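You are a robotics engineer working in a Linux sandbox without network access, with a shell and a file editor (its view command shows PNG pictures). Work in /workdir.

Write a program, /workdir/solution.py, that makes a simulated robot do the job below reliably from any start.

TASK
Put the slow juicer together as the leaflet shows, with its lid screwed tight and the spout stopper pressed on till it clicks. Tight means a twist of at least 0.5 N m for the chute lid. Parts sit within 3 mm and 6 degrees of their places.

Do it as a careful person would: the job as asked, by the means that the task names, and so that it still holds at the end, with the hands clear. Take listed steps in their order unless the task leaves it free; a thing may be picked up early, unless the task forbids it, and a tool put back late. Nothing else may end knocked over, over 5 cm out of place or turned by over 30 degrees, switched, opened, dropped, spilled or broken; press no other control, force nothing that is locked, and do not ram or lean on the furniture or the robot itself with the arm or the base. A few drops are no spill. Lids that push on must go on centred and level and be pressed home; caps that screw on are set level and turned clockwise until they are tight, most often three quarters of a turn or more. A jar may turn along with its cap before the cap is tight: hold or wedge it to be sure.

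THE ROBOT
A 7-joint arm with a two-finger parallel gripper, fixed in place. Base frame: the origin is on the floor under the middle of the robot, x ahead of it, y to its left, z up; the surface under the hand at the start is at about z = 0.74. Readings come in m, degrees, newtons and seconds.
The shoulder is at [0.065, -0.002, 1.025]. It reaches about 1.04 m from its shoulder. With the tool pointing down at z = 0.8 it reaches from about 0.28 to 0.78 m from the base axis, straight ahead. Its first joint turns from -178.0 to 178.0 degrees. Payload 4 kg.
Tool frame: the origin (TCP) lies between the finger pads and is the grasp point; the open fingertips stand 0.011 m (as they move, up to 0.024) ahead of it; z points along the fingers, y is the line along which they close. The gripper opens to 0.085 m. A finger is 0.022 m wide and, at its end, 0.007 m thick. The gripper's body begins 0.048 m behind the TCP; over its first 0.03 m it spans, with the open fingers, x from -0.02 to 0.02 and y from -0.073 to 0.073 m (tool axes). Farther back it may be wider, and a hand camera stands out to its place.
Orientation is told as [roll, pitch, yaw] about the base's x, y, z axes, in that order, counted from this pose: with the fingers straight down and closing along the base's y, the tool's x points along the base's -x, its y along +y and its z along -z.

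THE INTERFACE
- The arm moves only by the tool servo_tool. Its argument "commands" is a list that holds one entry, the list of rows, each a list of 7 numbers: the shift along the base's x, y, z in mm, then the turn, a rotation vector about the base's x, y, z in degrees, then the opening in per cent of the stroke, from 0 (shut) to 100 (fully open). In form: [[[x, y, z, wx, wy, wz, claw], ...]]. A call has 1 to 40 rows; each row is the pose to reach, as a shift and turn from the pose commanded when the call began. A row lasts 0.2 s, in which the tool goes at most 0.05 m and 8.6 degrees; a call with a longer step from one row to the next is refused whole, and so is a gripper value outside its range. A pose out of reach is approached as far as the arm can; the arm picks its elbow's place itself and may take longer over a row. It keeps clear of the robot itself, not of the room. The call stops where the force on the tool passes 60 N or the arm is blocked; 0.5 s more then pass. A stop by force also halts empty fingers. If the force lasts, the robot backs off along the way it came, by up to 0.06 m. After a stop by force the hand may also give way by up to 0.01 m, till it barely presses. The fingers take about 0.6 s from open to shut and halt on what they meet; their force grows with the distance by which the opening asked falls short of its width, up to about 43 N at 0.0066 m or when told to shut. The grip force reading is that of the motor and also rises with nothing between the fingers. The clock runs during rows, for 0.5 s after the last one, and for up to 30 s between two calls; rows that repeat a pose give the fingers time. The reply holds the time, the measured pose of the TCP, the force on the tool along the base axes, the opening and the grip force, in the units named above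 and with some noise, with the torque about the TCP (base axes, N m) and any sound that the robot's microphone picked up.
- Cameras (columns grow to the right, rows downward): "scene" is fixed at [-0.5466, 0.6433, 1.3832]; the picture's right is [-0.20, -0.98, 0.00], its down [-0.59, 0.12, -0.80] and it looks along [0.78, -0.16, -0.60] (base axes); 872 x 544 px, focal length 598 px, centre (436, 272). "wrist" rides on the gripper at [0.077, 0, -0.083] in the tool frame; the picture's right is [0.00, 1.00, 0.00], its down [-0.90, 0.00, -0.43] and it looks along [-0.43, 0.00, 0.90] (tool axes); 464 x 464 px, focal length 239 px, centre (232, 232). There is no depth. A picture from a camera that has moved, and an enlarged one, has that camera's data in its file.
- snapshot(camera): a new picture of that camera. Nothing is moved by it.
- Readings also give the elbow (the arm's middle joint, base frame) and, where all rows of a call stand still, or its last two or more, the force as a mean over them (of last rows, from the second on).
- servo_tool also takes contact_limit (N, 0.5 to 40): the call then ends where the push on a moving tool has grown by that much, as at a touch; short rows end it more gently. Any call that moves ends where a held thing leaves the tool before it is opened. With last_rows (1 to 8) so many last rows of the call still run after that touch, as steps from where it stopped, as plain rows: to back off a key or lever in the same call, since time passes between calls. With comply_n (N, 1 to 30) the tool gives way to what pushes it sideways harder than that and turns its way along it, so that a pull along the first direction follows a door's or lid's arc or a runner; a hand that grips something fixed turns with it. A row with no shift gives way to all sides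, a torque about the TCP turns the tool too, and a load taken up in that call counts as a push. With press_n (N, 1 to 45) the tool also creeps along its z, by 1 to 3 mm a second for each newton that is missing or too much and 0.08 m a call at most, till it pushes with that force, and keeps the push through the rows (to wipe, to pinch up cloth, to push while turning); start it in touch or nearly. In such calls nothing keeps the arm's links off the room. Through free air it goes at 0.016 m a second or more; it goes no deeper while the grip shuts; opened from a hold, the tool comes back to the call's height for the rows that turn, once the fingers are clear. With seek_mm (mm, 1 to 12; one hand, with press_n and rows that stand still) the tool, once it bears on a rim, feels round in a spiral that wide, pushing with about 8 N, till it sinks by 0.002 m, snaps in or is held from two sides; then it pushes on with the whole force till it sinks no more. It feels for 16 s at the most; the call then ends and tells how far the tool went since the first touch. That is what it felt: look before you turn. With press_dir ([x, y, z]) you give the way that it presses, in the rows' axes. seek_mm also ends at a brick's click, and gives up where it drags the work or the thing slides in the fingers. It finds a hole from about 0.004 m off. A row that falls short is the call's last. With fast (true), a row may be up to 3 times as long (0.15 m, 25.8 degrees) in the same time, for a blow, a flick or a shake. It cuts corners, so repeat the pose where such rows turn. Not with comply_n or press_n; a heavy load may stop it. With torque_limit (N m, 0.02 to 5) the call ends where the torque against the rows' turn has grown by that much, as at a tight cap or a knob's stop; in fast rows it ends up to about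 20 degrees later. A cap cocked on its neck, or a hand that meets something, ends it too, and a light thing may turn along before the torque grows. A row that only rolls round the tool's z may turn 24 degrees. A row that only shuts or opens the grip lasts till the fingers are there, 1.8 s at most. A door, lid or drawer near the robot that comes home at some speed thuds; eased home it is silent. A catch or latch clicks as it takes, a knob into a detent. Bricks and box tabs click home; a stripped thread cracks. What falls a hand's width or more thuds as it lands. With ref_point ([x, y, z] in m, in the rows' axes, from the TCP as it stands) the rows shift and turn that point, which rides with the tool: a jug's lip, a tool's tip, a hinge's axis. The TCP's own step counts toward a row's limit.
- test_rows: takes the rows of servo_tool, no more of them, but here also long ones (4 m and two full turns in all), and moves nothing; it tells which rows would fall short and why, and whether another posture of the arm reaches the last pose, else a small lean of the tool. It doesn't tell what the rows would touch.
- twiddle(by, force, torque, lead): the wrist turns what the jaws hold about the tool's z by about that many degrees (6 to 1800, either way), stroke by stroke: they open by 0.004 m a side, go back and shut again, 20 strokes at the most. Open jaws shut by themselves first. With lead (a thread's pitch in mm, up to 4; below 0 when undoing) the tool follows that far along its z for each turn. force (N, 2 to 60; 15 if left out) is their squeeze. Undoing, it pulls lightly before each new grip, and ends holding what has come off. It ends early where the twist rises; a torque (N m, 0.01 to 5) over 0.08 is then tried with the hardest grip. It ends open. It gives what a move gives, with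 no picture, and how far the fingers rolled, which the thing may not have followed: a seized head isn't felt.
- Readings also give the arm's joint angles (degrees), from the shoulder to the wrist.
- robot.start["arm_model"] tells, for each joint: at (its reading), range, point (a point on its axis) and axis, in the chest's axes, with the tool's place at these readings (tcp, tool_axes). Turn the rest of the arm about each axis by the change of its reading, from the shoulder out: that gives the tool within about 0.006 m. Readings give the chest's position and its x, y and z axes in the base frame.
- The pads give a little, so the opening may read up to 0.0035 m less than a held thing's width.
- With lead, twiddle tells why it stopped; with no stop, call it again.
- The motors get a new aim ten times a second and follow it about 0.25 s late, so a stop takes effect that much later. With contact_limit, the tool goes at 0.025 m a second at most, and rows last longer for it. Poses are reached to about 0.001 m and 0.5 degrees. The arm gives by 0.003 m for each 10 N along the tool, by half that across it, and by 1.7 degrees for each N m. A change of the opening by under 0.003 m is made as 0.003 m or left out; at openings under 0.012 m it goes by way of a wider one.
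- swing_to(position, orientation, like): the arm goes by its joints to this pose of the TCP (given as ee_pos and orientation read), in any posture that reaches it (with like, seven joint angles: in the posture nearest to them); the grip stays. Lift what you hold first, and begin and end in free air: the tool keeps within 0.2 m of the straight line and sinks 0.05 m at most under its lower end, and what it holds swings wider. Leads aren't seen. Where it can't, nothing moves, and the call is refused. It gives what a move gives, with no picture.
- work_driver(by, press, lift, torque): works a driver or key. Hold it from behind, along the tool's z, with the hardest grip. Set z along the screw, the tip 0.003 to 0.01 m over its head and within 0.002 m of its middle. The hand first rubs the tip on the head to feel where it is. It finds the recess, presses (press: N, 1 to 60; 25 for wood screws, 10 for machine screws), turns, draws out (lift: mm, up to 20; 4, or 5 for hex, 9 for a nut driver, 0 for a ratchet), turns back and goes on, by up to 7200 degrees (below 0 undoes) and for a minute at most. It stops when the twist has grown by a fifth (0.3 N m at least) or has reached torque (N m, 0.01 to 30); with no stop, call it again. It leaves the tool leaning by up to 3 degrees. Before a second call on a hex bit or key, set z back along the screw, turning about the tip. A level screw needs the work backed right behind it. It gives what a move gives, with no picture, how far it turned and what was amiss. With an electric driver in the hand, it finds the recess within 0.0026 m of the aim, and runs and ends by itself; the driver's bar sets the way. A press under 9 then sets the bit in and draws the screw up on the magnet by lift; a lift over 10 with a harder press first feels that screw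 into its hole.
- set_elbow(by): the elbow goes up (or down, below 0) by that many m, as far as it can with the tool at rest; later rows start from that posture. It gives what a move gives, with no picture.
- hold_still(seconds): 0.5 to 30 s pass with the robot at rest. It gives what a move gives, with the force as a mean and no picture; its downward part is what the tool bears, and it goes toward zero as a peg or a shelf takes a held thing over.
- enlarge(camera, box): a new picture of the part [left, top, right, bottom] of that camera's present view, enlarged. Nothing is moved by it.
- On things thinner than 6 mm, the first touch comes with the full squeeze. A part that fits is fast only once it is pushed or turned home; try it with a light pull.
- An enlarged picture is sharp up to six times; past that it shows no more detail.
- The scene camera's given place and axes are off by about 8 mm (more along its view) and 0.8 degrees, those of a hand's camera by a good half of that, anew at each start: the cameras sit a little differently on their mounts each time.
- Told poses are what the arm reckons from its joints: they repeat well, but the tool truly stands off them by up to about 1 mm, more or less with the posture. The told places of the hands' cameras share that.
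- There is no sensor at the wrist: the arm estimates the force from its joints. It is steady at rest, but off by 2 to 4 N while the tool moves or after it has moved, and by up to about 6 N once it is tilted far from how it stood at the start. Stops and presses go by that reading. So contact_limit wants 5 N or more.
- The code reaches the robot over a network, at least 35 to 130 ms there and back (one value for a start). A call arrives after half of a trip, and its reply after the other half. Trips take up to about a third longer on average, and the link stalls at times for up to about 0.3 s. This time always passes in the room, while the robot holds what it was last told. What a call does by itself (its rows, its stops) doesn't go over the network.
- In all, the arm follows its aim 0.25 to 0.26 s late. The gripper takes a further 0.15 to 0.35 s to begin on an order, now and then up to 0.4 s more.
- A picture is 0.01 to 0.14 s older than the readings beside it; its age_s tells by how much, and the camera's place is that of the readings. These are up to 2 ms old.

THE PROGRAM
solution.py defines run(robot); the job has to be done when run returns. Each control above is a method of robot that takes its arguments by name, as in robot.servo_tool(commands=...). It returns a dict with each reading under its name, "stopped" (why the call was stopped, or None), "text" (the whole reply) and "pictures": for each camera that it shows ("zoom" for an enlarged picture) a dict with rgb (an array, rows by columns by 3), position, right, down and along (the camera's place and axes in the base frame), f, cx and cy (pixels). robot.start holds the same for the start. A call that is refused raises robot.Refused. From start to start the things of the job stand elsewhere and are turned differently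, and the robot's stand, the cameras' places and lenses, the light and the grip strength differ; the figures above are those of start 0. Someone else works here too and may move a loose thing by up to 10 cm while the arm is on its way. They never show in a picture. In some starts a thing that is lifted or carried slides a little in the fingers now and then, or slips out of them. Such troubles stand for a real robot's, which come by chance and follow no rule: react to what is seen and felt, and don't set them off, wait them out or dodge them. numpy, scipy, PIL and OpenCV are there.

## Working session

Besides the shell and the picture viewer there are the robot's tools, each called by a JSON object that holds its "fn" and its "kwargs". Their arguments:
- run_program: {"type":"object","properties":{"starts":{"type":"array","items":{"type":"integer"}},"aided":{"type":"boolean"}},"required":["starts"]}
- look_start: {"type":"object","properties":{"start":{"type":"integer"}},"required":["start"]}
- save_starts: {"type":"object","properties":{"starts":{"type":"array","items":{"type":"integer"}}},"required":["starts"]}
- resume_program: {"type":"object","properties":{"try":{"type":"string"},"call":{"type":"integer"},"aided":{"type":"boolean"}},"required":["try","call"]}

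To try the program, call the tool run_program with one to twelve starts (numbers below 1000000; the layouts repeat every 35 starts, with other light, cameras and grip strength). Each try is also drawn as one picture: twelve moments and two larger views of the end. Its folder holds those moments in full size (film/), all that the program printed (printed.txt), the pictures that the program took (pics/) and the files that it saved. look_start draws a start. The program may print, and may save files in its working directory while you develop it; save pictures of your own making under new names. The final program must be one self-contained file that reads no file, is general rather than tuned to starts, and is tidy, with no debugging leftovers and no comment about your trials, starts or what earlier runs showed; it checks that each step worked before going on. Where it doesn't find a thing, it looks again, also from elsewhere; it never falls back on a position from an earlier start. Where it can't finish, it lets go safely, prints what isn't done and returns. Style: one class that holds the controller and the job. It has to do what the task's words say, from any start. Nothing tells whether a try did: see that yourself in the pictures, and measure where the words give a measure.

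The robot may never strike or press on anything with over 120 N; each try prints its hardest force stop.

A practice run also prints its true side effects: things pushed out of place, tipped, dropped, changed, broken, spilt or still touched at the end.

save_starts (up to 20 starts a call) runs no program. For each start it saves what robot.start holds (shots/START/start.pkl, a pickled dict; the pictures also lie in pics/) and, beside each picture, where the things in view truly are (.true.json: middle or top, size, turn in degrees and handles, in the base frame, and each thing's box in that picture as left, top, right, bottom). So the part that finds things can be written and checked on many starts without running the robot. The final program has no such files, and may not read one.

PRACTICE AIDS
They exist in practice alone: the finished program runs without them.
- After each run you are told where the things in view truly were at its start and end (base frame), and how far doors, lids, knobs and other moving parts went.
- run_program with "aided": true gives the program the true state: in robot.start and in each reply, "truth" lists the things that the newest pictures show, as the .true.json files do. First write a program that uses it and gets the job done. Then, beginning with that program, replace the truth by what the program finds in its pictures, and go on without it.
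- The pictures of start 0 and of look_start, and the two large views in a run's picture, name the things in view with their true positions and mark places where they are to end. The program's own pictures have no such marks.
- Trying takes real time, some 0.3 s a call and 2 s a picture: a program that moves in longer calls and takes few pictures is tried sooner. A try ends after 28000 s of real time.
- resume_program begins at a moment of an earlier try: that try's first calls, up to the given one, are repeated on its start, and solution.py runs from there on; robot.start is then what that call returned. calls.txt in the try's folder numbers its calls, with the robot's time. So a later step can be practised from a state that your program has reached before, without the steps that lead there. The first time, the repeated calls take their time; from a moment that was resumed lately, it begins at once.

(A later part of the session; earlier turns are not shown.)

```bash
cd /workdir; cat src/c_arm.py src/d_sight.py
```

```text
# ---------------------------------------------------------------- the arm and its hand

def tip_ahead(opening):
    """How far the fingertips stand ahead of the TCP: the fingers swing on parallel links."""
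    return np.sqrt(57.15 ** 2 - (opening / 2 - 6.2) ** 2) - 33.15


def hand_balls(opening):
    """Balls (x, y, z, radius) that fill the fingers, the hand and its camera, in the tool frame."""
    half, tip = opening / 2, tip_ahead(opening)
    side = [(x, half + r, tip - back, r) for x in (-7, 7) for r, back in ((4, 4), (7, 17), (7, 30))]
    side += [(0, half + 17, tip - 52, 14), (0, half / 2 + 37, tip / 2 - 61, 14), (0, 58, -72, 14),
             (70, 25, -100, 20)]
    body = [(0, 0, -68, 20)] + [(0, 0, -back, 44) for back in range(115, 340, 40)]
    return np.vstack([side, np.array(side) * (1, -1, 1, 1), body])


def in_reach(points):
    return abs(norm((points - SHOULDER)[..., :2], axis=-1) - 600) < 370


def wrist_of(tool):
    return apply(tool, (0, 0, -WRIST_TO_TCP)) - SHOULDER


def roll_of(tool):
    """About what the last joint reads at this pose."""
    return wrapped(yaw_of(tool @ DOWN) - heading(wrist_of(tool)) - 180)


def bend_of(tool):
    """About how far the hand is bent off the forearm at this pose."""
    wrist = wrist_of(tool)
    stretch = norm(wrist)
    slope = np.arcsin(wrist[2] / stretch) - np.arccos(
        min(1, (stretch ** 2 + FOREARM ** 2 - UPPER_ARM ** 2) / (2 * stretch * FOREARM)))
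    return angle_between(np.append(np.cos(slope) * unit(wrist[:2]), np.sin(slope)), tool[:3, 2])


def strain(tool):
    """0 for an easy pose of the tool, more towards the arm's limits, infinite beyond them."""
    wrist = wrist_of(tool)
    stretch, roll = norm(wrist), abs(roll_of(tool))
    if stretch > 724 or norm(wrist[:2]) < 230 or roll > 140:
        return np.inf
    bend = bend_of(tool)
    return np.inf if bend > 112 else max(0, stretch - 705) / 8 + max(0, bend - 102) / 4 + (roll / 100) ** 4


def hand_over(point, roll, lean=0):
    """The tool at a point, pointing down but for a lean away from the robot."""
    return pose(point, (0, 0, heading(point - SHOULDER))) @ pose(turn=(0, -lean, 0)) @ spin(180 + roll) @ DOWN


def drawn_back(tool, distance):
    return tool @ pose((0, 0, -distance))


def crowding(tool, opening, obstacles):
    """0 where the hand has room on its way in, more the nearer it comes to the obstacles or the trays."""
    balls = hand_balls(opening)
    centres, radii = apply(tool, balls[:, :3]), balls[:, 3]
    gaps = np.min([obstacles.query(centres - back * tool[:3, 2], distance_upper_bound=60)[0]
                   for back in (0, 25)], 0)
    gaps = np.minimum(gaps, np.where(radii > 10, centres[:, 2] - TRAY_RIM, np.inf)) - radii
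    return np.sum(np.maximum(0, 12 - gaps) ** 2 / 60 + 10 * np.maximum(0, 1 - gaps))


def hold_on(thing, grip, at, yaw, flip, lean):
    """The tool's pose in a part's frame, as deep as the fingertips can go, or None."""
    pivot = (spin(yaw) @ pose((0, grip.radius, grip.z), (-grip.slope, 0, 0)) @ spin(flip)
             @ pose(turn=(0, lean, 0)) @ DOWN)
    if tilt_of(at @ pivot @ DOWN) > STEEPEST_LEAN:
        return None
    ground = apply(at, thing.skin)[:, 2].min() + 2
    balls = np.array([ball for ball in hand_balls(grip.width) if ball[3] > 10])
    for across in (0, -7, 7):
        for bite in np.arange(grip.bite, 2.4, -1):
            tips = grid((across - 11, across + 11), (-grip.width / 2 - 7, grip.width / 2 + 7), [bite])
            if apply(pivot, tips)[:, 2].min() >= grip.floor and apply(at @ pivot, tips)[:, 2].min() >= ground:
                hold = pivot @ pose((across, 0, bite - tip_ahead(grip.width)))
                if (thing.tree.query(apply(hold, balls[:, :3]))[0] > balls[:, 3]).all():
                    return hold
    return None


def way_between(start, goal):
    """Poses one row apart that lead the wrist round the shoulder, within its reach, from start to goal."""
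    def split(tool):
        wrist, level = wrist_of(tool), tool @ DOWN
        return np.array([heading(wrist), norm(wrist[:2]), tool[2, 3], roll_of(tool),
                         *turn_of(spin(-yaw_of(level)) @ level)])

    def join(bearing, radius, height, roll, *lean):
        tool = spin(bearing + roll + 180) @ pose((0, 0, height), lean) @ DOWN
        for nearer in range(0, 300, 5):
            tool[:2, 3] += ((radius - nearer) * ring(np.radians(bearing)) - wrist_of(tool))[:2]
            if norm(wrist_of(tool)) < 728 and bend_of(tool) < 114:
                break
        return tool

    a, b = split(start), split(goal)
    count = 1
    while True:
        way = [start] + [join(*(a + (b - a) * i / count)) for i in range(1, count + 1)]
        longest = max(max(norm(q[:3, 3] - p[:3, 3]) / 40, norm(turn_of(q @ inv(p))) / 7.5)
                      for p, q in zip(way, way[1:]))
        if longest <= 1 or count > 200:
            return way[1:]
        count = int(count * longest) + 1


# ---------------------------------------------------------------- what a model looks like

def outline(solid, eye, spacing):
    """Points and tangents of the edges of a solid as seen from eye, hidden ones included."""
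    points, tangents, lines = [np.zeros((0, 3))], [np.zeros((0, 3))], []
    if solid.faces is None:
        for r, z in solid.circles:
            angles = np.linspace(0, 2 * np.pi, max(20, int(2 * np.pi * r / spacing)), endpoint=False)
            points.append(solid.centre + r * ring(angles) + (0, 0, z))
            tangents.append(ring(angles + np.pi / 2))
        x, y, z = eye - solid.centre
        for (r0, z0), (r1, z1) in zip(solid.profile, solid.profile[1:]):
            if solid.sides and z1 > z0 + 5:
                grazing = (r0 + (r1 - r0) * (z - z0) / (z1 - z0)) / (np.hypot(x, y) + 1e-9)
                if abs(grazing) < 0.9:
                    for out in ring(np.arctan2(y, x) + np.arccos(grazing) * np.array([-1, 1])):
                        lines.append(solid.centre + [r0 * out + (0, 0, z0), r1 * out + (0, 0, z1)])
    else:
        rays = solid.corners - eye
        axes = np.linalg.svd(rays.mean(0)[None])[2]
        hull = cv2.convexHull(np.float32(rays @ axes[1:].T / (rays @ axes[:1].T)), returnPoints=False)
        lines = zip(solid.corners[hull[:, 0]], solid.corners[np.roll(hull[:, 0], 1)])
    for a, b in lines:
        count = int(norm(b - a) / spacing + 0.7)
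        points.append(a + np.outer(np.arange(count) + 0.5, b - a) / max(count, 1))
        tangents.append(np.tile(unit(b - a), (count, 1)))
    return np.vstack(points), np.vstack(tangents)


def hidden(solids, points, eye, or_veiled=False):
    """Which of the points the opaque solids hide from eye, or the clear ones veil."""
    rays = unit(eye - points)
    result = np.zeros(len(points), bool)
    for solid in solids:
        if solid.faces is not None:
            slope = rays @ solid.faces[:, :3].T + 1e-12
            meet = -(points @ solid.faces[:, :3].T + solid.faces[:, 3] + 0.3) / slope
            result |= np.where(slope < 0, meet, 0).max(1) < np.where(slope > 0, meet, np.inf).min(1)
        elif or_veiled or not solid.clear:
            (r0, z0), (r1, z1) = solid.profile[:-1].T, solid.profile[1:].T + [[0], [0.01]]
            (x, y, z), (u, v, w) = (points - solid.centre).T[..., None], rays.T[..., None]
            flare = (r1 - r0) / (z1 - z0)
            radius = r0 + flare * (z - z0)
            a, b = u * u + v * v - (flare * w) ** 2 + 1e-12, x * u + y * v - radius * flare * w
            square = b * b - a * (x * x + y * y - radius * radius)
            for sign in (-1, 1):
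                meet = (sign * np.sqrt(np.maximum(square, 0)) - b) / a
                along = (z + meet * w - z0) / (z1 - z0)
                result |= ((square > 0) & (meet > 1) & (along > 0) & (along < 1)).any(1)
    return result


def visible_edges(thing, at, eye):
    """The edge points and tangents of a part at a pose that it does not hide itself."""
    eye = apply(inv(at), eye)
    points, tangents = map(np.vstack, zip(*[outline(s, eye, thing.radius / 11) for s in thing.solids]))
    seen = ~hidden(thing.solids, points, eye)
    return apply(at, points[seen]), tangents[seen] @ at[:3, :3].T


def hand_mask(view):
    """1 where the hand camera's picture is free of the fingers, else 0."""
    half, tip = view.opening / 2, tip_ahead(view.opening)
    mask = np.ones(view.image.shape[:2], np.uint8)
    pieces = [(12, [(half - 0.7, tip + 1), (half + 8, tip + 1), (half + 15, tip - 10),
                    (half + 15, tip - 50), (half - 0.7, tip - 50)]),
              (20, [(half - 1, tip - 39), (half + 14, tip - 36), (half + 33, tip - 45), (73, -75),
                    (60, -95), (4, -80)]),
              (20, [(0, -65), (20, -65), (60, -90), (0, -90)]), (38, [(0, -78), (40, -78), (40, -85), (0, -85)])]
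    for depth, corners in pieces:
        for side in (-1, 1):
            points = [(x, side * y, z) for y, z in corners for x in (-depth, depth)]
            pixels = np.clip(project(view, apply(view.tool, points)), -3e4, 3e4)
            cv2.fillConvexPoly(mask, cv2.convexHull(pixels.astype(np.int32)), 0)
    return mask.astype(np.float32)


# ---------------------------------------------------------------- what a picture shows

def camera_of(picture):
    """The pose that a picture tells of its camera."""
    axes = Rotation.from_matrix(np.transpose([picture[k] for k in ("right", "down", "along")]))
    return pose(1000 * np.array(picture["position"]), axes.as_rotvec(degrees=True))


def view_of(picture, **more):
    image = cv2.GaussianBlur(np.float32(picture["rgb"]), (0, 0), 0.7)
    return SimpleNamespace(image=image, free=np.ones_like(image[..., 0]), maps={}, camera=camera_of(picture),
                           f=picture["f"], centre=(picture["cx"] - 0.5, picture["cy"] - 0.5), **more)


def mounted(view, mount):
    """Sets up a view of the hand camera for this pose of the camera on the tool."""
    view.camera, view.maps = view.tool @ mount, {}
    view.free = hand_mask(view)
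    return view


def unexplained(view, others):
    """The view without the edges of the parts that are known to be there."""
    free = view.free.copy()
    for other, at in others:
        points, tangents = visible_edges(other, at, view.camera[:3, 3])
        dashes = project(view, points[:, None] + other.radius / 22 * tangents[:, None] * [[-1], [1]])
        cv2.polylines(free, list(np.int32(np.clip(dashes + 0.5, -3e4, 3e4))), False, 0, 3)
    return SimpleNamespace(**{**vars(view), "free": free, "maps": {}})


def project(view, points):
    local = apply(inv(view.camera), points)
    return np.float32(local[..., :2] / np.maximum(local[..., 2:], 1) * view.f + view.centre)


def sample(image, pixels):
    values = cv2.remap(image, pixels.reshape(len(pixels), -1, 2), None, cv2.INTER_LINEAR)
    return values.reshape(pixels.shape[:-1] + image.shape[2:])


def ramp(value, zero, one):
    return np.clip((value - zero) / (one - zero), 0, 1)


def colour_map(view, colour):
    """For each pixel, from 0 to 1, how well it fits the named colour."""
    if colour not in view.maps:
        hue, saturation, value = cv2.split(cv2.cvtColor(view.image / 255, cv2.COLOR_RGB2HSV))
        middle, half, saturations, values = COLOURS[colour]
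        without_glare = saturation * (1 + ramp(value, 0.9, 1))
        view.maps[colour] = np.float32(
            view.free * ramp(abs(wrapped(hue - middle)), half + 5, half)
            * np.maximum(ramp(saturation, *saturations), ramp(without_glare, *saturations))
            * ramp(value / np.percentile(value, 85), *values))
    return view.maps[colour]


def edge_maps(view, slack):
    """For 12 directions: is there such an edge within slack pixels, more than usual thereabouts?"""
    if slack not in view.maps:
        dx, dy = (cv2.Scharr(view.image, -1, *order) / 32 for order in ((1, 0), (0, 1)))
        xx, xy, yy = (cv2.GaussianBlur(p.mean(2), (0, 0), 0.6) for p in (dx * dx, dx * dy, dy * dy))
        energy, across = xx + yy, np.degrees(np.arctan2(2 * xy, xx - yy))
        crest = ramp(energy / (cv2.GaussianBlur(energy, (0, 0), 2) + 1e-6), 0.6, 1.1)
        strength = crest * energy / (energy + 0.5 + 4 * np.percentile(energy, 35)) * view.free
        disc = cv2.getStructuringElement(cv2.MORPH_ELLIPSE, (2 * slack + 1,) * 2)
        maps = [cv2.dilate(np.float32(strength * np.exp(-(wrapped(across - 30 * k - 180) / 32) ** 2)), disc)
                for k in range(12)]
        maps = [(m - cv2.blur(m, (8 * slack + 13,) * 2)) * view.free for m in maps]
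        view.maps[slack] = np.pad(np.array(maps)[:, 1:-1, 1:-1], ((0, 0), (1, 1), (1, 1)))
    return view.maps[slack]


def coloured_spots(thing, at):
    """Each colour of a part, with a few points that should show it."""
    return [(s.colour, apply(at, 0.92 * s.skin[::len(s.skin) // 37 + 1] + 0.08 * s.skin.mean(0)))
            for s in thing.solids if s.colour]


def scan(thing, views, at, shifts, step):
    """Scores the part at a pose moved by each of the shifts, which lie about step apart."""
    edges, colours, room = np.zeros((3, len(shifts)))
    for view in views:
        height, width = view.free.shape
        middle = apply(at, thing.middle)
        if (abs(project(view, middle) - width / 2) > 0.65 * width).any():
            continue
        lens = np.array([[view.f, 0, view.centre[0] + 0.5], [0, view.f, view.centre[1] + 0.5], [0, 0, 1]])
        lens = lens @ inv(view.camera)[:3]
        moves = np.float32(lens[:, :3] @ shifts.T)[:, None]

        def pixels(points):
            u, v, w = np.float32(apply(lens, points).T)[..., None] + moves
            return (np.int32(np.clip(v / w, 0, height - 1)) * width + np.int32(np.clip(u / w, 0, width - 1)))

        points, tangents = visible_edges(thing, at, view.camera[:3, 3])
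        scale = view.f / apply(lens, middle)[2]
        cells = np.round(project(view, points) / (scale * max(step, thing.radius / 11)))
        chosen = np.sort(np.unique(cells @ (1, 1j), return_index=True)[1])
        chosen = chosen[::len(chosen) // 150 + 1]
        points, tangents = points[chosen], tangents[chosen]
        direction = np.int32(np.round(heading((project(view, points + tangents) - project(view, points)).T) / 15))
        maps = edge_maps(view, int(np.clip(0.55 * step * scale + 0.4, 1, 9)))
        edges += maps.take(pixels(points) + direction[:, None] % 12 * width * height).mean(0)
        for colour, spots in coloured_spots(thing, at):
            where = pixels(spots)
            colours += colour_map(view, colour).take(where).mean(0)
            room += view.free.take(where).mean(0)
    return edges * (colours + 0.02) / (room + 0.02)


def edge_offsets(thing, view, at, others, reach):
    """Looks across each edge of the model, up to reach mm, for the edge in the picture.

    Gives the points, the directions looked along, the offsets found and the trust in them, and
    what each point is worth: less where points crowd in the picture or lie behind a clear wall.
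    """
    eye = view.camera[:3, 3]
    points, tangents = visible_edges(thing, at, eye)
    seen = sample(view.free, project(view, points)) > 0.99
    for other, where in others:
        seen &= ~hidden(other.solids, apply(inv(where), points), apply(inv(where), eye))
    seen[0] = True
    points, tangents = points[seen], tangents[seen]
    normals = unit(np.cross(points - eye, tangents))
    pixel = max(norm(points.mean(0) - eye) / view.f, 0.12)
    reach = max(reach, 2 * pixel)
    steps = span(reach + 2 * pixel, pixel / 2)
    strip = (points[:, None, None] + steps[:, None, None] * normals[:, None, None]
             + span(3 * pixel, 1.5 * pixel)[:, None] * tangents[:, None, None])
    strip = sample(view.image, project(view, strip))
    slope = norm((strip[:, 4:] - strip[:, :-4]).mean(2), axis=2)
    skew = norm(strip[:, 3:-3, -1] - strip[:, 3:-3, 0], axis=2)
    before, here, after = slope[:, :-2], slope[:, 1:-1], slope[:, 2:]
    offsets = steps[3:-3] + pixel / 4 * (after - before) / np.maximum(2 * here - before - after, 1e-6)
    doubt = 12 + 0.1 * here.max(1)[:, None] ** 2 + 0.7 * skew ** 2
    trust = (here > before) * (here >= after) * here ** 2 / (here ** 2 + doubt)
    best = np.arange(len(points)), np.argmax(trust * np.exp(-(steps[3:-3] / reach) ** 2), 1)
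    rays = unit(points - eye) * norm(points.mean(0) - eye)
    alone = 1 / cKDTree(rays).query_ball_point(rays, thing.radius / 7, return_length=True)
    veiled = hidden([s for s in thing.solids if s.clear], apply(inv(at), points), apply(inv(at), eye), True)
    return SimpleNamespace(points=points, normals=normals, trust=trust[best], share=seen.mean(),
                           worth=alone / alone.mean() * np.where(veiled, 0.4, 1),
                           offsets=np.clip(offsets[best], -reach, reach), blur=np.hypot(0.25, 0.5 * pixel))


def refine(thing, views, at, freedom, others=(), reach=3.0, prior=None, mount_freedom=(1e-3,) * 6):
    """Pulls a pose onto the edges in the views by robust least squares.

    freedom tells how far it may stray from the prior along and about the base's axes, and
    mount_freedom the same of the camera on the tool. The result holds the pose, the camera's
    correction, the share of the part that is in sight and the quality of the match (0 to 1).
    """
    prior, nudge = at if prior is None else prior, np.eye(4)
    stiffness = np.diag(1 / np.square([*freedom, *mount_freedom]))
    for window in np.append(np.geomspace(reach, 1.0, 7), [1.0, 1.0]):
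        middle = apply(at, thing.middle)
        strayed = np.concatenate([middle - apply(prior, thing.middle), turn_of(at @ inv(prior)),
                                  nudge[:3, 3], turn_of(nudge)])
        matrix, pull, fitting, worth, share = stiffness.copy(), -stiffness @ strayed, 0, 5, 0
        for view in views:
            view = SimpleNamespace(**{**vars(view), "camera": view.camera @ nudge})
            found = edge_offsets(thing, view, at, others, window)
            normals, eye, axes = found.normals, view.camera[:3, 3], view.camera[:3, :3]
            rows = np.hstack([normals, np.radians(np.cross(found.points - middle, normals)),
                              -normals @ axes, np.radians(np.cross(eye - found.points, normals)) @ axes])
            fits = found.trust / (1 + (found.offsets / max(window / 1.5, 2 * found.blur)) ** 2) ** 2
            weights = fits / found.blur ** 2 / 10
            matrix += rows.T * weights @ rows
            pull += rows.T @ (weights * found.offsets)
            fitting, worth, share = fitting + fits @ found.worth, worth + found.worth.sum(), max(share, found.share)
        step = np.linalg.solve(matrix, pull)
        at = pose(middle + step[:3], step[3:6]) @ pose(-middle) @ at
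        nudge = nudge @ pose(step[6:9], step[9:])
    colours = room = 0.02
    for view in views:
        for colour, spots in coloured_spots(thing, at):
            seen = np.ones(len(spots), bool)
            for other, where in others:
                seen &= ~hidden(other.solids, apply(inv(where), spots), apply(inv(where), view.camera[:3, 3]), True)
            colours += np.mean(seen * sample(colour_map(view, colour), project(view, spots)))
            room += np.mean(seen * sample(view.free, project(view, spots)))
    quality = fitting / worth * ramp(colours / room, 0.1, 0.42) * ramp(share, 0, 0.25)
    return SimpleNamespace(at=at, nudge=nudge, share=share, quality=quality, evidence=quality * worth ** 0.2)


def best_guesses(thing, views, poses, shifts, step, count, apart=0):
    """The best few (score, pose) out of the given poses moved by the shifts.

    The shifts are taken tile by tile, since a part looks different from place to place.
    """
    ranked, best = [], []
    tiles = np.round((shifts - shifts.mean(0)) / 130) @ (1, 100, 10000)
    for tile in np.unique(tiles):
        near = shifts[tiles == tile]
        for at in poses:
            scores = scan(thing, views, pose(near.mean(0)) @ at, near - near.mean(0), step)
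            for _ in range(count):
                top = scores.argmax()
                ranked.append((scores[top], near[top], at))
                scores[norm(near - near[top], axis=1) < max(apart, 2.5 * step)] = -np.inf
    for score, shift, at in sorted(ranked, key=lambda entry: -entry[0]):
        at = pose(shift) @ at
        if all(norm(apply(at - other, thing.middle)) >= apart for _, other in best):
            best.append((score, at))
        if len(best) == count:
            break
    return best


def sweep(thing, views, poses, shifts, step, count, apart=0):
    """Like best_guesses, where a keyed part may be turned any way about its axis."""
    if not thing.keyed:
        return best_guesses(thing, views, poses, shifts, step, count, apart)
    body = part(thing.name, [s for s in thing.solids if s.faces is None and not s.centre.any()])
    turned = [best_guesses(thing, views, [at @ spin(yaw) for yaw in range(0, 360, 5)], np.zeros((1, 3)), step + 2, 1)[0]
              for _, at in best_guesses(body, views, poses, shifts, step, count + 2, apart)]
    return sorted(turned, key=lambda entry: -entry[0])[:count]


def match(thing, views, guesses, freedom, **more):
    """The best fit from the guesses; where the part may tilt, it is rocked out of false fits."""
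    def best_of(poses):
        return max((refine(thing, views, at, freedom, **more) for at in poses), key=lambda fit: fit.evidence)

    best = best_of(at for _, at in guesses)
    if max(freedom[3:5]) > 1:
        best = best_of([best.at] + [best.at @ swung(np.eye(4), (0, 0, z), 3 * axis) for z in (0, thing.height)
                                    for axis in ring(np.radians(np.arange(0, 360, 60)))])
    return best


def red_patch(view):
    """Where the largest red patch in a view lies that could be the base, or None."""
    red = cv2.morphologyEx(np.uint8(colour_map(view, "red") > 0.5), cv2.MORPH_OPEN, np.ones((7, 7)))
    _, _, sizes, middles = cv2.connectedComponentsWithStats(red)
    for index in np.argsort(-sizes[1:, cv2.CC_STAT_AREA]) + 1:
        ray = view.camera[:3, :3] @ np.append((middles[index] - view.centre) / view.f, 1)
        depth = (TABLE + 85 - view.camera[2, 3]) / min(ray[2], -0.01)
        point = view.camera[:3, 3] + depth * ray
        if 3500 < sizes[index, cv2.CC_STAT_AREA] * (depth / view.f) ** 2 < 45000 and in_reach(point):
            return point
    return None


def calibrated(views, rough, mount):
    """Fits the base and the camera's place on the tool to views taken from several sides.

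    The camera's error turns with the hand while the base stays, which tells the two apart.
    """
    rows, seen = [], []
    for view in views:
        shifts = grid(span(39, 3), span(39, 3), span(24, 4)) @ view.camera[:3, :3].T
        fit = match(CROWN, [view], best_guesses(CROWN, [view], [rough], shifts, 3, 3), (20, 20, 20, 0.1, 0.1, 0.1))
        rows.append(fit.quality ** 2 * np.hstack([np.eye(3)[:, :2], -view.camera[:3, :3]]))
        seen.append(fit.quality ** 2 * (fit.at[:3, 3] - (0, 0, TABLE)))
    x, y, *error = np.linalg.lstsq(np.vstack(rows), np.concatenate(seen), rcond=None)[0]
    return pose((x, y, TABLE)), mount @ pose(error)
```

```bash
cd /workdir; sed -n 1,300p src/e_job.py
```

```text
# ---------------------------------------------------------------- the job

# How far a fit may stray from its guess, along and about x, y and z.
STANDING, ANY_WAY, IN_HAND = (6, 6, 2, 0.3, 0.3, 5), (6, 6, 6, 5, 5, 5), (4, 1, 4, 3, 4, 3)
TOUCH = 8                         # N
TIGHT, FIRMLY_TIGHT = 0.55, 0.68  # N m
SLANT = np.array([0.38, 0.30])    # of the push on the stopper, along the bowl's x and y
ATTEMPTS = 12


class Assembler:
    """Drives the robot through the job.

    InterruptedError tells of a setback after which a step is tried again, RuntimeError of giving up.
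    """

    def __init__(self, robot):
        self.robot = robot
        self.opening = STROKE
        self.heard = ""
        self.at = {}            # by name, the pose in which a part was last seen
        self.done = []          # the names of the parts that are fitted
        self.parking = []       # places on the trays, each with the radius that it has room for
        self.failed = []        # tool poses at which a grip came to nothing
        self.retreat = None     # the pose from which the hand last felt its way toward a part
        self.base_found = False
        self.load = None        # the part in the hand: its grip, its pose in the tool frame, its origin
        self.read(robot.start)
        self.lens = view_of(robot.start["pictures"]["wrist"])
        self.mount = self.told_mount = inv(self.tool) @ self.lens.camera

    # ---- moving

    def read(self, reply):
        turn = Rotation.from_euler("xyz", reply["orientation"], degrees=True).as_rotvec(degrees=True)
        self.tool = pose(1000 * np.array(reply["ee_pos"]), turn) @ DOWN
        self.width = 1000 * reply["grip_width"]
        self.force, self.twist = np.array(reply["force"]), reply["ft_torque"][2]
        self.heard += str(reply.get("heard") or "")

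    def servo(self, rows, **limits):
        """Runs rows of shifts and turns; False if one of the limits ended them."""
        claw = 100 * min(1.0, self.opening / STROKE)
        try:
            reply = self.robot.servo_tool(commands=[[[*map(float, row), claw] for row in rows]], **limits)
        except self.robot.Refused as refusal:
            raise InterruptedError(str(refusal)) from refusal
        self.read(reply)
        stop = reply["stopped"] or ""
        if self.load and ("left the tool" in stop or self.width < self.load.least_width):
            raise InterruptedError(f"the {self.load.thing.name} slipped")
        if stop and not limits:
            raise InterruptedError(stop)
        return not stop

    def follow(self, way, **limits):
        return all(self.servo([(*(tool - self.tool)[:3, 3], *turn_of(tool @ inv(self.tool)))
                               for tool in way[first:first + 40]], **limits)
                   for first in range(0, len(way), 40))

    def move(self, goal, **limits):
        self.retreat = self.tool if limits else None
        return self.follow(way_between(self.tool, goal), **limits)

    def fingers(self, opening):
        self.opening = opening
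        self.servo(np.zeros((2, 6)))

    def others(self, *things):
        """Each part that has been seen, with its pose, but for these and the one in the hand."""
        return [(other, self.at[other.name]) for other in [BASE] + STEPS
                if other.name in self.at and all(other is not thing for thing in things)]

    def cloud(self, *things):
        return np.vstack([np.zeros((1, 3))] + [apply(at, other.skin) for other, at in self.others(*things)])

    def neighbours(self, thing):
        """The loose parts near this one, each with its pose, the nearest first."""
        gaps = [(norm((at - self.at[thing.name])[:2, 3]) - other.radius, other, at)
                for other, at in self.others(thing, BASE) if other.name not in self.done]
        return [(other, at) for gap, other, at in sorted(gaps, key=lambda entry: entry[0]) if gap < 210]

    def travel(self, goal):
        """Goes up, across and down to a pose, with the hand and its load clear of all parts."""
        cloud, balls = self.cloud()[::11], np.vstack([hand_balls(self.width), hand_balls(self.opening)])
        if self.load:
            skin = apply(self.load.held, self.load.thing.skin[::13])
            balls = np.vstack([balls, np.c_[skin, np.full(len(skin), 5)]])
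        height = max(self.tool[2, 3], goal[2, 3])
        for tool in way_between(self.tool, goal):
            centres = apply(tool, balls[:, :3])
            near = norm(centres[:, None, :2] - cloud[:, :2], axis=2) < balls[:, 3:] + 25
            levels = np.where(near, cloud[:, 2] + 25, 0).max(1, initial=OVER_PARTS)
            height = max(height, tool[2, 3] + max(levels + balls[:, 3] - centres[:, 2]))
        way, self.retreat = [self.tool], None
        for corner in (raised(self.tool, height - self.tool[2, 3]), raised(goal, height - goal[2, 3]), goal):
            way += way_between(way[-1], corner)
        self.follow(way[1:])
        if norm((self.tool - goal)[:3, 3]) > 8 or norm(turn_of(self.tool @ inv(goal))) > 4:
            raise InterruptedError("the arm fell short")

    def straighten(self):
        """Swings the arm by its joints into a plain posture, elbow up, high over the table."""
        bearing = float(np.clip(heading(wrist_of(self.tool)), -50, 50))
        position = (SHOULDER + 420 * ring(np.radians(bearing)) + (0, 0, 90)) / 1000
        with suppress(self.robot.Refused):
            self.read(self.robot.swing_to(position=position.tolist(), orientation=[0, 0, wrapped(bearing + 180)],
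                                          like=[bearing, 20, 0, 70, 0, 90, 0]))

    def back_off(self):
        """Frees the hand after a setback; a part that it still holds goes back where it came from."""
        with suppress(InterruptedError):
            if self.load:
                self.read(self.robot.hold_still(seconds=2))
                if self.width > self.load.least_width:
                    tool = self.load.origin @ inv(self.load.held)
                    self.travel(raised(tool, 30))
                    self.move(tool, contact_limit=TOUCH)
            elif self.retreat is not None:
                self.fingers(self.opening or self.width + 10)
                self.move(self.retreat)
        with suppress(InterruptedError):
            if self.load:
                self.release()

    # ---- looking

    def picture(self, point=None, radius=None):
        """A view from the hand camera: all of it, or enlarged to that radius about a point."""
        if point is None:
            picture = self.robot.snapshot(camera="wrist")["pictures"]["wrist"]
        else:
            self.lens.camera, size = self.tool @ self.mount, len(self.lens.free)
            half = int(np.clip(self.lens.f * radius / apply(inv(self.lens.camera), point)[2], size / 12 + 1, size / 2))
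            u, v = (int(np.clip(value, half, size - half)) for value in project(self.lens, point))
            box = [u - half, v - half, u + half, v + half]
            picture = self.robot.enlarge(camera="wrist", box=box)["pictures"]["zoom"]
        view = view_of(picture, tool=camera_of(picture) @ inv(self.told_mount), opening=self.width)
        return mounted(view, self.mount)

    def close_up(self, thing, at, margin=15):
        return self.picture(apply(at, thing.middle), thing.size + margin)

    def face(self, point, distance, roll, least_lean=0):
        """Brings the camera to about that distance from a point."""
        obstacles, choices = cKDTree(self.cloud()), []
        for lean, farther in grid(range(-30, 60, 5), range(-60, 160, 20)):
            tool = hand_over(point, roll, lean)
            tool = pose(point - apply(tool @ self.mount, (distance + farther) * np.array([0, -0.15, 1]))) @ tool
            low = max(0, OVER_PARTS + 20 - tool[2, 3])
            choices.append((abs(lean - least_lean) / 10 + abs(farther) / 30 + low / 5 + strain(tool)
                            + crowding(raised(tool, -20), STROKE, obstacles), tool))
        if not self.load:
            self.opening = STROKE
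        self.travel(min(choices, key=lambda choice: choice[0])[1])

    def find_base(self):
        """Finds the base and, by it, where the hand camera really sits."""
        hint = red_patch(view_of(self.robot.start["pictures"]["scene"]))
        places = [SHOULDER * (1, 1, 0) + (0, 0, TABLE) + 520 * ring(np.radians(a)) for a in (35, 75, -5, 115, -45)]
        self.straighten()
        for place in ([] if hint is None else [hint]) + places:
            self.face(place, 380, 0)
            view = self.picture()
            patch = red_patch(view)
            if patch is None:
                continue
            rough = sweep(BASE, [view], [pose((*patch[:2], TABLE))], grid(span(70, 7), span(70, 7), [0]), 7, 1)[0][1]
            top, close, wide = apply(rough, (0, 0, 100)), [], []
            for roll, distance in ((110, 330), (40, 230), (-40, 330), (-110, 230)):
                self.face(top, distance, roll)
                wide.append(self.picture())
                close.append(self.picture(top, 120))
            at, mount = calibrated(close, rough, self.mount)
            views = [mounted(view, mount) for view in close + wide]
            fit = match(BASE, views, sweep(BASE, wide, [at], np.zeros((1, 3)), 4, 1, apart=1),
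                        (20, 20, 0.3, 0.05, 0.05, 5), mount_freedom=(10, 10, 10, 1, 1, 1))
            if fit.quality > BASE.good_fit:
                self.at[BASE.name], self.mount = fit.at, mount @ fit.nudge
                self.base_found = True
                return
        raise RuntimeError("the base is nowhere to be seen")

    def lookouts(self):
        """Places on the table on either side of the base."""
        out = (self.at[BASE.name][:3, 3] - SHOULDER)[:2]
        return [SHOULDER * (1, 1, 0) + (0, 0, TRAY) + (norm(out) + farther) * ring(np.radians(heading(out) + aside))
                for aside, farther in ((-38, 20), (35, 110), (-22, 60), (50, 90), (-55, 20), (18, 130))]

    def unoccupied(self, thing, places):
        """Which of the places no other part stands on."""
        return cKDTree(self.cloud(thing)[:, :2]).query(places[:, :2])[0] > 0.6 * thing.radius

    def spot(self, things, view, places, least_score=0.08):
        """Finds those of the things that stand on one of the places; each find is checked enlarged."""
        places = places[in_reach(places) & (sample(view.free, project(view, places)) > 0)]
        guesses, found = [], []
        for thing in things:
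            free = places[self.unoccupied(thing, places)]
            for score, at in sweep(thing, [view], [np.eye(4)], free, 5, 6, apart=15) if len(free) else ():
                if score > least_score:
                    guesses.append((score, thing, refine(thing, [view], at, STANDING, reach=4)))
        for _, thing, fit in sorted(guesses, key=lambda guess: -guess[0] * guess[2].quality ** 2):
            if thing.name not in found and fit.quality > 0.22 and self.unoccupied(thing, fit.at[None, :3, 3])[0]:
                close = [self.close_up(thing, fit.at)]
                nearby = best_guesses(thing, close, [fit.at], grid(span(6, 2), span(6, 2), [0]), 2, 2)
                fit = match(thing, close, nearby, STANDING, others=self.others(thing))
                if fit.quality > thing.good_fit:
                    self.at[thing.name] = fit.at
                    found.append(thing.name)
        return found

    def survey(self):
        """Finds the parts on the trays, and notes where a part could be set down."""
        for place in self.lookouts():
            missing = [thing for thing in STEPS if thing.name not in self.at]
            if missing:
                self.face(place, 420, 0, least_lean=15)
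                self.spot(missing, self.picture(), place + grid(span(330, 5), span(330, 5), [0]))
        homes = np.array([at[:3, 3] for _, at in self.others(BASE)])
        for thing, at in self.others(BASE):
            centre = homes[norm(homes - at[:3, 3], axis=1) < 240].mean(0)
            self.parking += [(centre, 70), ((centre + at[:3, 3]) / 2, thing.radius + 30), (at[:3, 3], thing.radius)]

    def inspect(self, thing, guess, again=True):
        """Measures a part, whichever way it lies near the guess, from two sides; False if it is not there."""
        middle, views = apply(guess, thing.middle), []
        self.at[thing.name] = guess
        for roll in sorted((-65, 65), key=lambda roll: abs(roll - roll_of(self.tool))):
            self.face(middle, 170 + thing.size, roll)
            views.append(self.close_up(thing, guess, 25))

        def best_near(*poses):
            turned = [rocked(thing, at, turn) for at in poses for turn in grid(span(8, 4), span(8, 4), [0])]
            guesses = best_guesses(thing, views, turned, grid(span(8, 2), span(8, 2), np.arange(-10, 42, 2)), 2, 3)
            return match(thing, views, guesses + [(0, at) for at in poses], ANY_WAY, reach=2, others=self.others(thing))

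        fit = best_near(guess)
        if fit.quality < thing.sure_fit or tilt_of(fit.at) > 10:
            guesses = sweep(thing, views, [pose(middle) @ turned @ pose(-thing.middle) for turned in tumbles(15)],
                            grid(span(30, 5), span(30, 5), span(20, 5)), 5, 8)
            places = np.append(middle[:2], TRAY) + grid(span(30, 3), span(30, 3), (-4, 0))
            guesses += sweep(thing, views, stable_poses(thing), places, 3, 3)
            at = match(thing, views, guesses + [(0, fit.at)], ANY_WAY, reach=4, others=self.others(thing)).at
            fit = best_near(at, rocked(thing, at, (180, 0, 0)))
        if again and fit.quality > 0.3 and norm(apply(fit.at, thing.middle) - middle) > 20:
            return self.inspect(thing, fit.at, again=False)
        if fit.quality < thing.good_fit + (0 if again else 0.05):
            del self.at[thing.name]
            return False
        self.at[thing.name] = fit.at
        return True

    def sightings(self, thing, views, place):
        """Poses, the likeliest first, in which a fallen part may lie round a place or on the juicer."""
        cloud, others = cKDTree(self.cloud(thing)), self.others(thing)
        step, news = float(np.clip(thing.size / 4, 5, 8)), [unexplained(view, others) for view in views]
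        high = apply(self.at[BASE.name], grid(span(150, step), span(64, step), np.arange(10, 290, 12)))
        anywhere = np.vstack([place + grid(span(300, step), span(300, step), [0]),
                              high[cloud.query(high)[0] < thing.radius / 2 + 6]])
        fits = []
        for poses, places, spacing in ((stable_poses(thing), place + grid(span(300, 5), span(300, 5), (-4, 0)), 5),
                                       ([resting(thing, turned, (0, 0, 0)) for turned in tumbles(18)], anywhere, step)):
            places = places[in_reach(places) & (cloud.query(places + (0, 0, min(thing.middle[2], thing.radius)))[0] > 5)]
            for score, at in sweep(thing, news, poses, places, spacing, 4, apart=20):
                fits.append((score, refine(thing, views, at, ANY_WAY, others, spacing)))
        return [fit.at for score, fit in sorted(fits, key=lambda f: -f[0] * f[1].quality) if fit.quality > 0.15]

    def search(self, thing, last_seen):
        """Looks for a lost part, upright or fallen, from where it was last seen outward."""
        tried = []
        for place in sorted(self.lookouts() + [np.append(last_seen[:2], TRAY)], key=lambda p: norm(p - last_seen)):
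            views = []
            for roll in (-60, 60):
                self.face(place, 430, roll)
                views.append(self.picture())
                if self.spot([thing], views[-1], place + grid(span(300, 5), span(300, 5), [0])):
                    if self.inspect(thing, self.at[thing.name]):
                        return
            for guess in self.sightings(thing, views, place)[:5]:
                if all(norm(apply(guess - other, thing.middle)) > 15 for other in tried):
                    tried.append(guess)
                    if self.inspect(thing, guess):
                        return
        raise RuntimeError(f"the {thing.name} is nowhere to be seen")

    def locate(self, thing):
        guess = self.at.get(thing.name)
        if guess is None or not self.inspect(thing, guess):
            self.search(thing, (self.at[BASE.name] if guess is None else guess)[:3, 3])

    def watch_neighbours(self, thing):
        """Makes sure that the loose parts round this one still stand where they were seen."""
        view = self.picture()
        for other, at in self.neighbours(thing):
            fit = refine(other, [view], at, STANDING, self.others(other), reach=2)
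            if fit.quality > 0.4 and fit.share > 0.5:
                continue
            around = grid(span(110, 5), span(110, 5), [0])
            around = np.append(at[:2, 3], TRAY) + around[norm(around, axis=1) > 12]
```

```bash
cd /workdir; sed -n 300,600p src/e_job.py
```

```text
            around = np.append(at[:2, 3], TRAY) + around[norm(around, axis=1) > 12]
            if self.spot([other], view, around, 0.15) and norm((self.at[other.name] - at)[:2, 3]) > 6:
                raise InterruptedError(f"the {other.name} has moved")

    def watch_base(self):
        """Makes sure that the base, while it is bare and loose, still stands where it was seen."""
        at = self.at[BASE.name]
        self.face(apply(at, BASE.middle), 400, 0)
        fit = refine(CROWN, [self.close_up(CROWN, at)], at, STANDING)
        if fit.quality < 0.3 or norm((fit.at - at)[:2, 3]) > 2.5:
            self.base_found = False
            raise InterruptedError("the base has moved")

    def measure_load(self):
        """Sees how the load sits in the fingers; gives how far it is from where it was thought to be."""
        thing, held = self.load.thing, self.load.held
        view = self.close_up(thing, self.tool @ held, 30)
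        view.tool = np.eye(4)
        views, pads = [mounted(view, self.mount)], (0, 0, tip_ahead(self.width) - 8)
        for scale in (1, 3):
            turns = scale * grid(span(3, 3), span(12, 3), span(4, 4) if self.load.grip.radius else [0])
            guesses = best_guesses(thing, views, [swung(held, pads, turn) for turn in turns],
                                   scale * grid(span(10.5, 1.5), span(1.5, 1.5), span(10.5, 1.5)), 1.5 * scale, 4)
            fit = match(thing, views, guesses + [(0, held)], scale * np.array(IN_HAND), reach=1 + scale, prior=held)
            if fit.quality > thing.good_fit - 0.035 * scale:
                self.load.held = fit.at
                return norm(apply(fit.at - held, thing.skin), axis=1).mean()
        raise InterruptedError(f"the {thing.name} is not to be made out in the fingers")

    # ---- planning

    def seat_of(self, thing):
        host = self.at[thing.seat.host.name]
        x, y, _ = apply(host, (thing.seat.x, 0, TABLE + thing.seat.entry - host[2, 3]))
        return pose((x, y, TABLE + thing.seat.z), (0, 0, yaw_of(self.at[BASE.name])))

    def seated(self, thing, proud=2.6, tilt=5.0):
        """Whether a part was last seen in its place, standing out by no more than proud."""
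        off = inv(self.seat_of(thing)) @ self.at[thing.name]
        x, y, z = apply(off, thing.middle) - thing.middle
        return (np.hypot(x, y) < thing.seat.play and -5 < z < proud and tilt_of(off) < tilt
                and not (thing.keyed and abs(yaw_of(off)) > 5))

    def stopovers(self, thing, hold, places):
        """Poses, each with its cost, in which to set a part down as near to upright as the hold allows."""
        lean, axis = tilt_of(hold @ DOWN), unit(np.cross(hold[:3, 2], (0, 0, -1)))
        tilts = {max(0, lean - tool_lean) for tool_lean in (60, 50, 40, 30)}
        return [(25 + tilt / 5 + 10 * (tilt > 20) + rank, pose(place, (0, 0, yaw)) @ down)
                for tilt in tilts if tilt <= max(0, tilt_of(self.at[thing.name]) - 40)
                for down in [resting(thing, pose(turn=tilt * axis), (0, 0, 0))]
                for rank, place in enumerate(places) for yaw in range(0, 360, 20)]

    def plan(self, thing, to_seat=True, without=None):
        """The easiest way to grip a part and take it to its seat or, failing that, to a stopover."""
        at, cloud = self.at[thing.name], self.cloud(thing, without)
        if thing is SEAL and tilt_of(at) > 90:
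            at = rocked(thing, at, (180, 0, 0))
        self.at[thing.name], obstacles, level = at, cKDTree(cloud), heading(at[2, :3])
        room = [(min(norm(cloud[:, :2] - place[:2], axis=1).min() - thing.size, radius - thing.radius + 1), place)
                for place, radius in self.parking if tilt_of(at) > 10 or norm(place - at[:3, 3]) > 50]
        places = [place for gap, place in sorted(room, key=lambda entry: -entry[0]) if gap > 0][:3]
        seats = [(0, self.seat_of(thing) @ spin(yaw)) for yaw in range(0, 360, 10)] if to_seat else []
        if to_seat and thing.keyed:
            on_base = norm((at - seats[0][1])[:2, 3]) < 20
            seats = seats[:1] + [(12 + 20 * on_base, seats[0][1] @ spin(yaw)) for yaw in (45, -45, 135, -135, 180)]

        def effort(tool, opening, rise):
            cost = max(strain(tool), strain(raised(tool, rise)), strain(drawn_back(tool, 40)))
            return cost if np.isinf(cost) else cost + crowding(tool, opening, obstacles)

        best = SimpleNamespace(cost=100, hold=None)
        for lean, index, flip in sorted(grid(span(170, 5), range(len(thing.grips)), (0, 180)), key=lambda c: abs(c[0])):
            grip, extra = thing.grips[int(index)], min(abs(lean), 40 + abs(lean) / 10) / 4
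            if not grip.leans[0] <= abs(lean) <= grip.leans[1] or (flip and not grip.radius) or extra > best.cost:
                continue
            holds = [hold_on(thing, grip, at, level + yaw, flip, lean) for yaw in range(0, 360, 10)]
            picks = sorted(((extra + effort(at @ hold, grip.opening, max(25, OVER_PARTS - at[2, 3]))
                             + sum(8 for tool in self.failed if norm((tool - at @ hold) * (50, 50, 50, 1)) < 25), hold)
                            for hold in holds if hold is not None), key=lambda pick: pick[0])
            for cost, hold in picks if thing.keyed else picks[:1]:
                goals = (seats if index == 0 else []) + (self.stopovers(thing, hold, places) if cost + 25 < best.cost else [])
                for detour, goal in goals:
                    on_seat = any(goal is seat for _, seat in seats)
                    drop, rise = (thing.seat.drop, thing.seat.entry - thing.seat.z + 25) if on_seat else (0, 100)
                    if cost + detour < best.cost:
                        total = cost + detour + effort(raised(goal, drop) @ hold, grip.release, rise - drop)
                        if total < best.cost:
                            best = SimpleNamespace(cost=total, thing=thing, grip=grip, hold=hold, goal=goal, on_seat=on_seat)
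        return None if best.hold is None else best

    # ---- handling

    def pick(self, thing, grip, hold):
        """Goes down round a part in stages, looking again at each, and takes it."""
        self.opening, views, clear = grip.opening, [], grip.bite + 24
        self.failed.append(self.at[thing.name] @ hold)
        over = drawn_back(self.at[thing.name] @ hold, clear)
        self.travel(raised(over, max(15, OVER_PARTS + 30 - over[2, 3])))
        for back in (clear, 0, None):
            at, others = self.at[thing.name], self.others(thing)
            freedom = STANDING if tilt_of(at) < 2 else ANY_WAY
            views.append(self.close_up(thing, at))
            guesses = best_guesses(thing, views[-1:], [at], grid(span(8, 2), span(8, 2), [0]), 2, 2)
            fit = match(thing, views[-1:], guesses + [(0, at)], STANDING, others=others)
            if fit.quality < thing.good_fit - 0.08 or (back is None and norm((fit.at - at)[:3, 3]) > 4):
                raise InterruptedError(f"the {thing.name} has moved")
            at = self.at[thing.name] = refine(thing, views, fit.at, freedom, others, reach=2).at
            self.watch_neighbours(thing)
            if back is not None:
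                goal = drawn_back(at @ hold, back)
                self.move(goal, contact_limit=TOUCH)
                if norm((self.tool - goal)[:3, 3]) > 5:
                    raise InterruptedError(f"the way to the {thing.name} is blocked")
        self.fingers(0)
        if not max(grip.width - 6, grip.width / 3) < self.width < grip.width + 5:
            self.fingers(grip.opening)
            raise InterruptedError(f"the fingers missed the {thing.name}")
        self.failed.pop()
        self.load = SimpleNamespace(thing=thing, grip=grip, held=inv(self.tool) @ at, origin=self.at.pop(thing.name),
                                    least_width=max(self.width / 3, self.width - 10))
        self.move(raised(self.tool, 15))

    def lower(self, goal, clearance, push=TOUCH):
        """Lines the load up over a pose and lowers it till it touches; gives the height of its foot."""
        for _ in range(4):
            self.move(raised(goal, clearance) @ inv(self.load.held))
            if self.measure_load() < 1:
                break
        self.move(raised(goal, clearance - 3) @ inv(self.load.held))
        self.move(raised(goal, -3) @ inv(self.load.held), contact_limit=push)
        return (self.tool @ self.load.held)[2, 3] - TABLE

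    def release(self):
        load, self.load = self.load, None
        self.at[load.thing.name] = self.tool @ load.held
        self.fingers(load.grip.release)
        self.move(drawn_back(self.tool, load.grip.bite + 25))

    def put(self, thing, goal, on_seat):
        """Carries the load to a pose and lets it go there."""
        seat = thing.seat
        drop, entry = (seat.drop, seat.entry - seat.z) if on_seat else (0, 12)
        if on_seat and not self.done:
            self.watch_base()
        self.travel(raised(goal, entry + 25) @ inv(self.load.held))
        self.measure_load()
        for aside in ((0, 0), (1.5, 0), (-1.5, 0), (0, 1.5), (0, -1.5)):
            foot = self.lower(pose((*aside, drop)) @ goal, entry - drop + 8, 30 if thing is SEAL and on_seat else TOUCH)
            if not on_seat or foot < seat.caught:
                self.release()
                self.at[thing.name] = self.at[thing.name] if thing is SEAL else goal
                return
        raise InterruptedError(f"the {thing.name} does not go in")

    def transfer(self, thing):
        """Takes a part to its seat or to a stopover; a loose part that is in the way is moved first."""
        plan = self.plan(thing)
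        for other, _ in self.neighbours(thing):
            if not plan and self.plan(thing, without=other):
                plan = self.plan(other, to_seat=False)
        if not plan:
            raise RuntimeError(f"the {thing.name} lies where the hand cannot take it")
        self.heard = ""
        self.pick(plan.thing, plan.grip, plan.hold)
        self.put(plan.thing, plan.goal, plan.on_seat)

    def fingertips_at(self, point, yaws, opening):
        """Brings the ends of the fingers down to a point, as upright as the arm's reach allows."""
        obstacles, choices, outward = cKDTree(self.cloud()), [], heading(point - SHOULDER)
        for yaw, lean in grid(yaws, range(0, 40, 2)):
            tool = drawn_back(hand_over(point + (0, 0, lean / 8), yaw - outward, lean), tip_ahead(opening))
            choices.append((lean / 2 + strain(raised(tool, 25)) + crowding(raised(tool, 25), opening, obstacles), tool))
        tool, self.opening = min(choices, key=lambda choice: choice[0])[1], opening
        self.travel(raised(tool, 28))
        self.move(tool, contact_limit=TOUCH)

    def bear_down(self, bowl, idle, lead):
        """Pushes at a slant, harder and harder, till the stopper clicks or something else gives."""
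        moved, touched = np.zeros(3), self.tool[2, 3]
        for _ in range(24):
            force = (self.force - idle) @ bowl
            if "snap" in self.heard or norm(self.force) > 50 or self.tool[2, 3] < touched - 4:
                break
            aside = np.clip(0.7 * (SLANT * (force[2] + lead) + force[:2]), 0, 3)
            step = bowl @ (*aside, -2.2)
            moved += step
            self.servo([(*step, 0, 0, 0)])
        self.servo([(*(-moved * share), 0, 0, 0) for share in (0.25, 0.5, 0.75, 0.9)])

    def click_stopper(self):
        """Presses the stopper till it clicks: held in the fingers, then harder with their ends.

        A straight push would tip the bowl. So its tab is first turned against the base's fork,
        and the push is slanted to keep it wedged there.
        """
        bowl, release = spin(yaw_of(self.at[BOWL.name]))[:3, :3], STOPPER.grips[0].release
        top, way = apply(self.at[STOPPER.name], (0, 0, STOPPER.height)), unit(bowl[:, :2] @ SLANT)
        if "snap" not in self.heard:
            self.fingertips_at(top - (0, 0, 11), heading(way) + np.array([90, -90]), release)
            idle, before = self.force, self.tool
            self.fingers(0)
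            self.bear_down(bowl, idle, lead=8)
            self.fingers(release)
            top[:2] += (self.tool - before)[:2, 3]
            self.move(raised(self.tool, 30))
        if "snap" not in self.heard:
            self.fingertips_at(top + (0, 0, 0.5), yaw_of(bowl) + np.array([20, 200]), 0)
            self.bear_down(bowl, self.force, lead=4)
            self.move(raised(self.tool, 30))
        return "snap" in self.heard

    def press_seal(self):
        """Pushes the seal down the shaft with a finger on either side of it."""
        top = np.append(self.at[BASE.name][:2, 3], max(self.at[SEAL.name][2, 3] + SEAL.height, TABLE + BASE.height))
        self.fingertips_at(top + (0, 0, 3), range(0, 360, 20), 16)
        self.servo(np.zeros((14, 6)), press_n=34)
        foot = self.tool[2, 3] - tip_ahead(self.width) - SEAL.height
        self.move(raised(self.tool, 90))
        if foot > TABLE + SEAL.seat.z + 2.5:
            return False
        self.at[SEAL.name] = self.seat_of(SEAL)
        return True

    def screw_lid(self):
        """Turns the lid clockwise by its chute until the twist is well past tight."""
        for _ in range(4):
            self.opening = LID.grips[0].opening
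            tool = hand_over(apply(self.at[LID.name], (0, 0, 68)), 115)
            self.travel(raised(tool, 40))
            if not self.move(tool, contact_limit=TOUCH):
                raise InterruptedError("the way to the lid's chute is blocked")
            self.fingers(0)
            loose = self.servo([(0, 0, 0, 0, 0, -6 * i) for i in range(1, 34)], press_n=8, torque_limit=0.5)
            twists = [0, self.twist]
            while not loose and len(twists) < 11 and sorted(twists)[-2] < FIRMLY_TIGHT:
                self.servo([(0, 0, -0.1, 0, 0, -4)])
                twists.append(self.twist)
            self.fingers(LID.grips[0].release)
            self.move(raised(self.tool, 50))
            if not loose:
                return sorted(twists)[-2] > TIGHT
        return False

    # ---- the steps

    def fit(self, thing):
        """Brings a part to its seat, makes it fast there and sees that it sits right."""
        fasten = {STOPPER.name: self.click_stopper, SEAL.name: self.press_seal, LID.name: self.screw_lid}.get(thing.name)
        host, fast = thing.seat.host, False
        for attempt in range(ATTEMPTS):
            try:
                if not self.base_found:
                    self.find_base()
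                if not self.parking:
                    self.survey()
                if host.name not in self.at or (attempt == 0 and host is BOWL and self.done[-1] != BOWL.name):
                    self.locate(host)
                if attempt > 0 or thing.name not in self.at:
                    self.locate(thing)
                if (fast or not fasten) and self.seated(thing):
                    return
                if fasten and self.seated(thing, proud=thing.seat.caught - thing.seat.z, tilt=12):
                    fast = fasten()
                elif not fast:
                    self.transfer(thing)
            except InterruptedError as setback:
                print(f"Trying again: {setback}.")
                self.back_off()
        raise RuntimeError(f"the {thing.name} could not be fitted")

    def run(self):
        try:
            for thing in STEPS:
                self.fit(thing)
                self.done.append(thing.name)
            print("The juicer is put together.")
        except (RuntimeError, InterruptedError, self.robot.Refused) as reason:
            print(f"Stopped: {reason}. Not fitted:", ", ".join(t.name for t in STEPS if t.name not in self.done))
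            self.back_off()


def run(robot):
    Assembler(robot).run()
```

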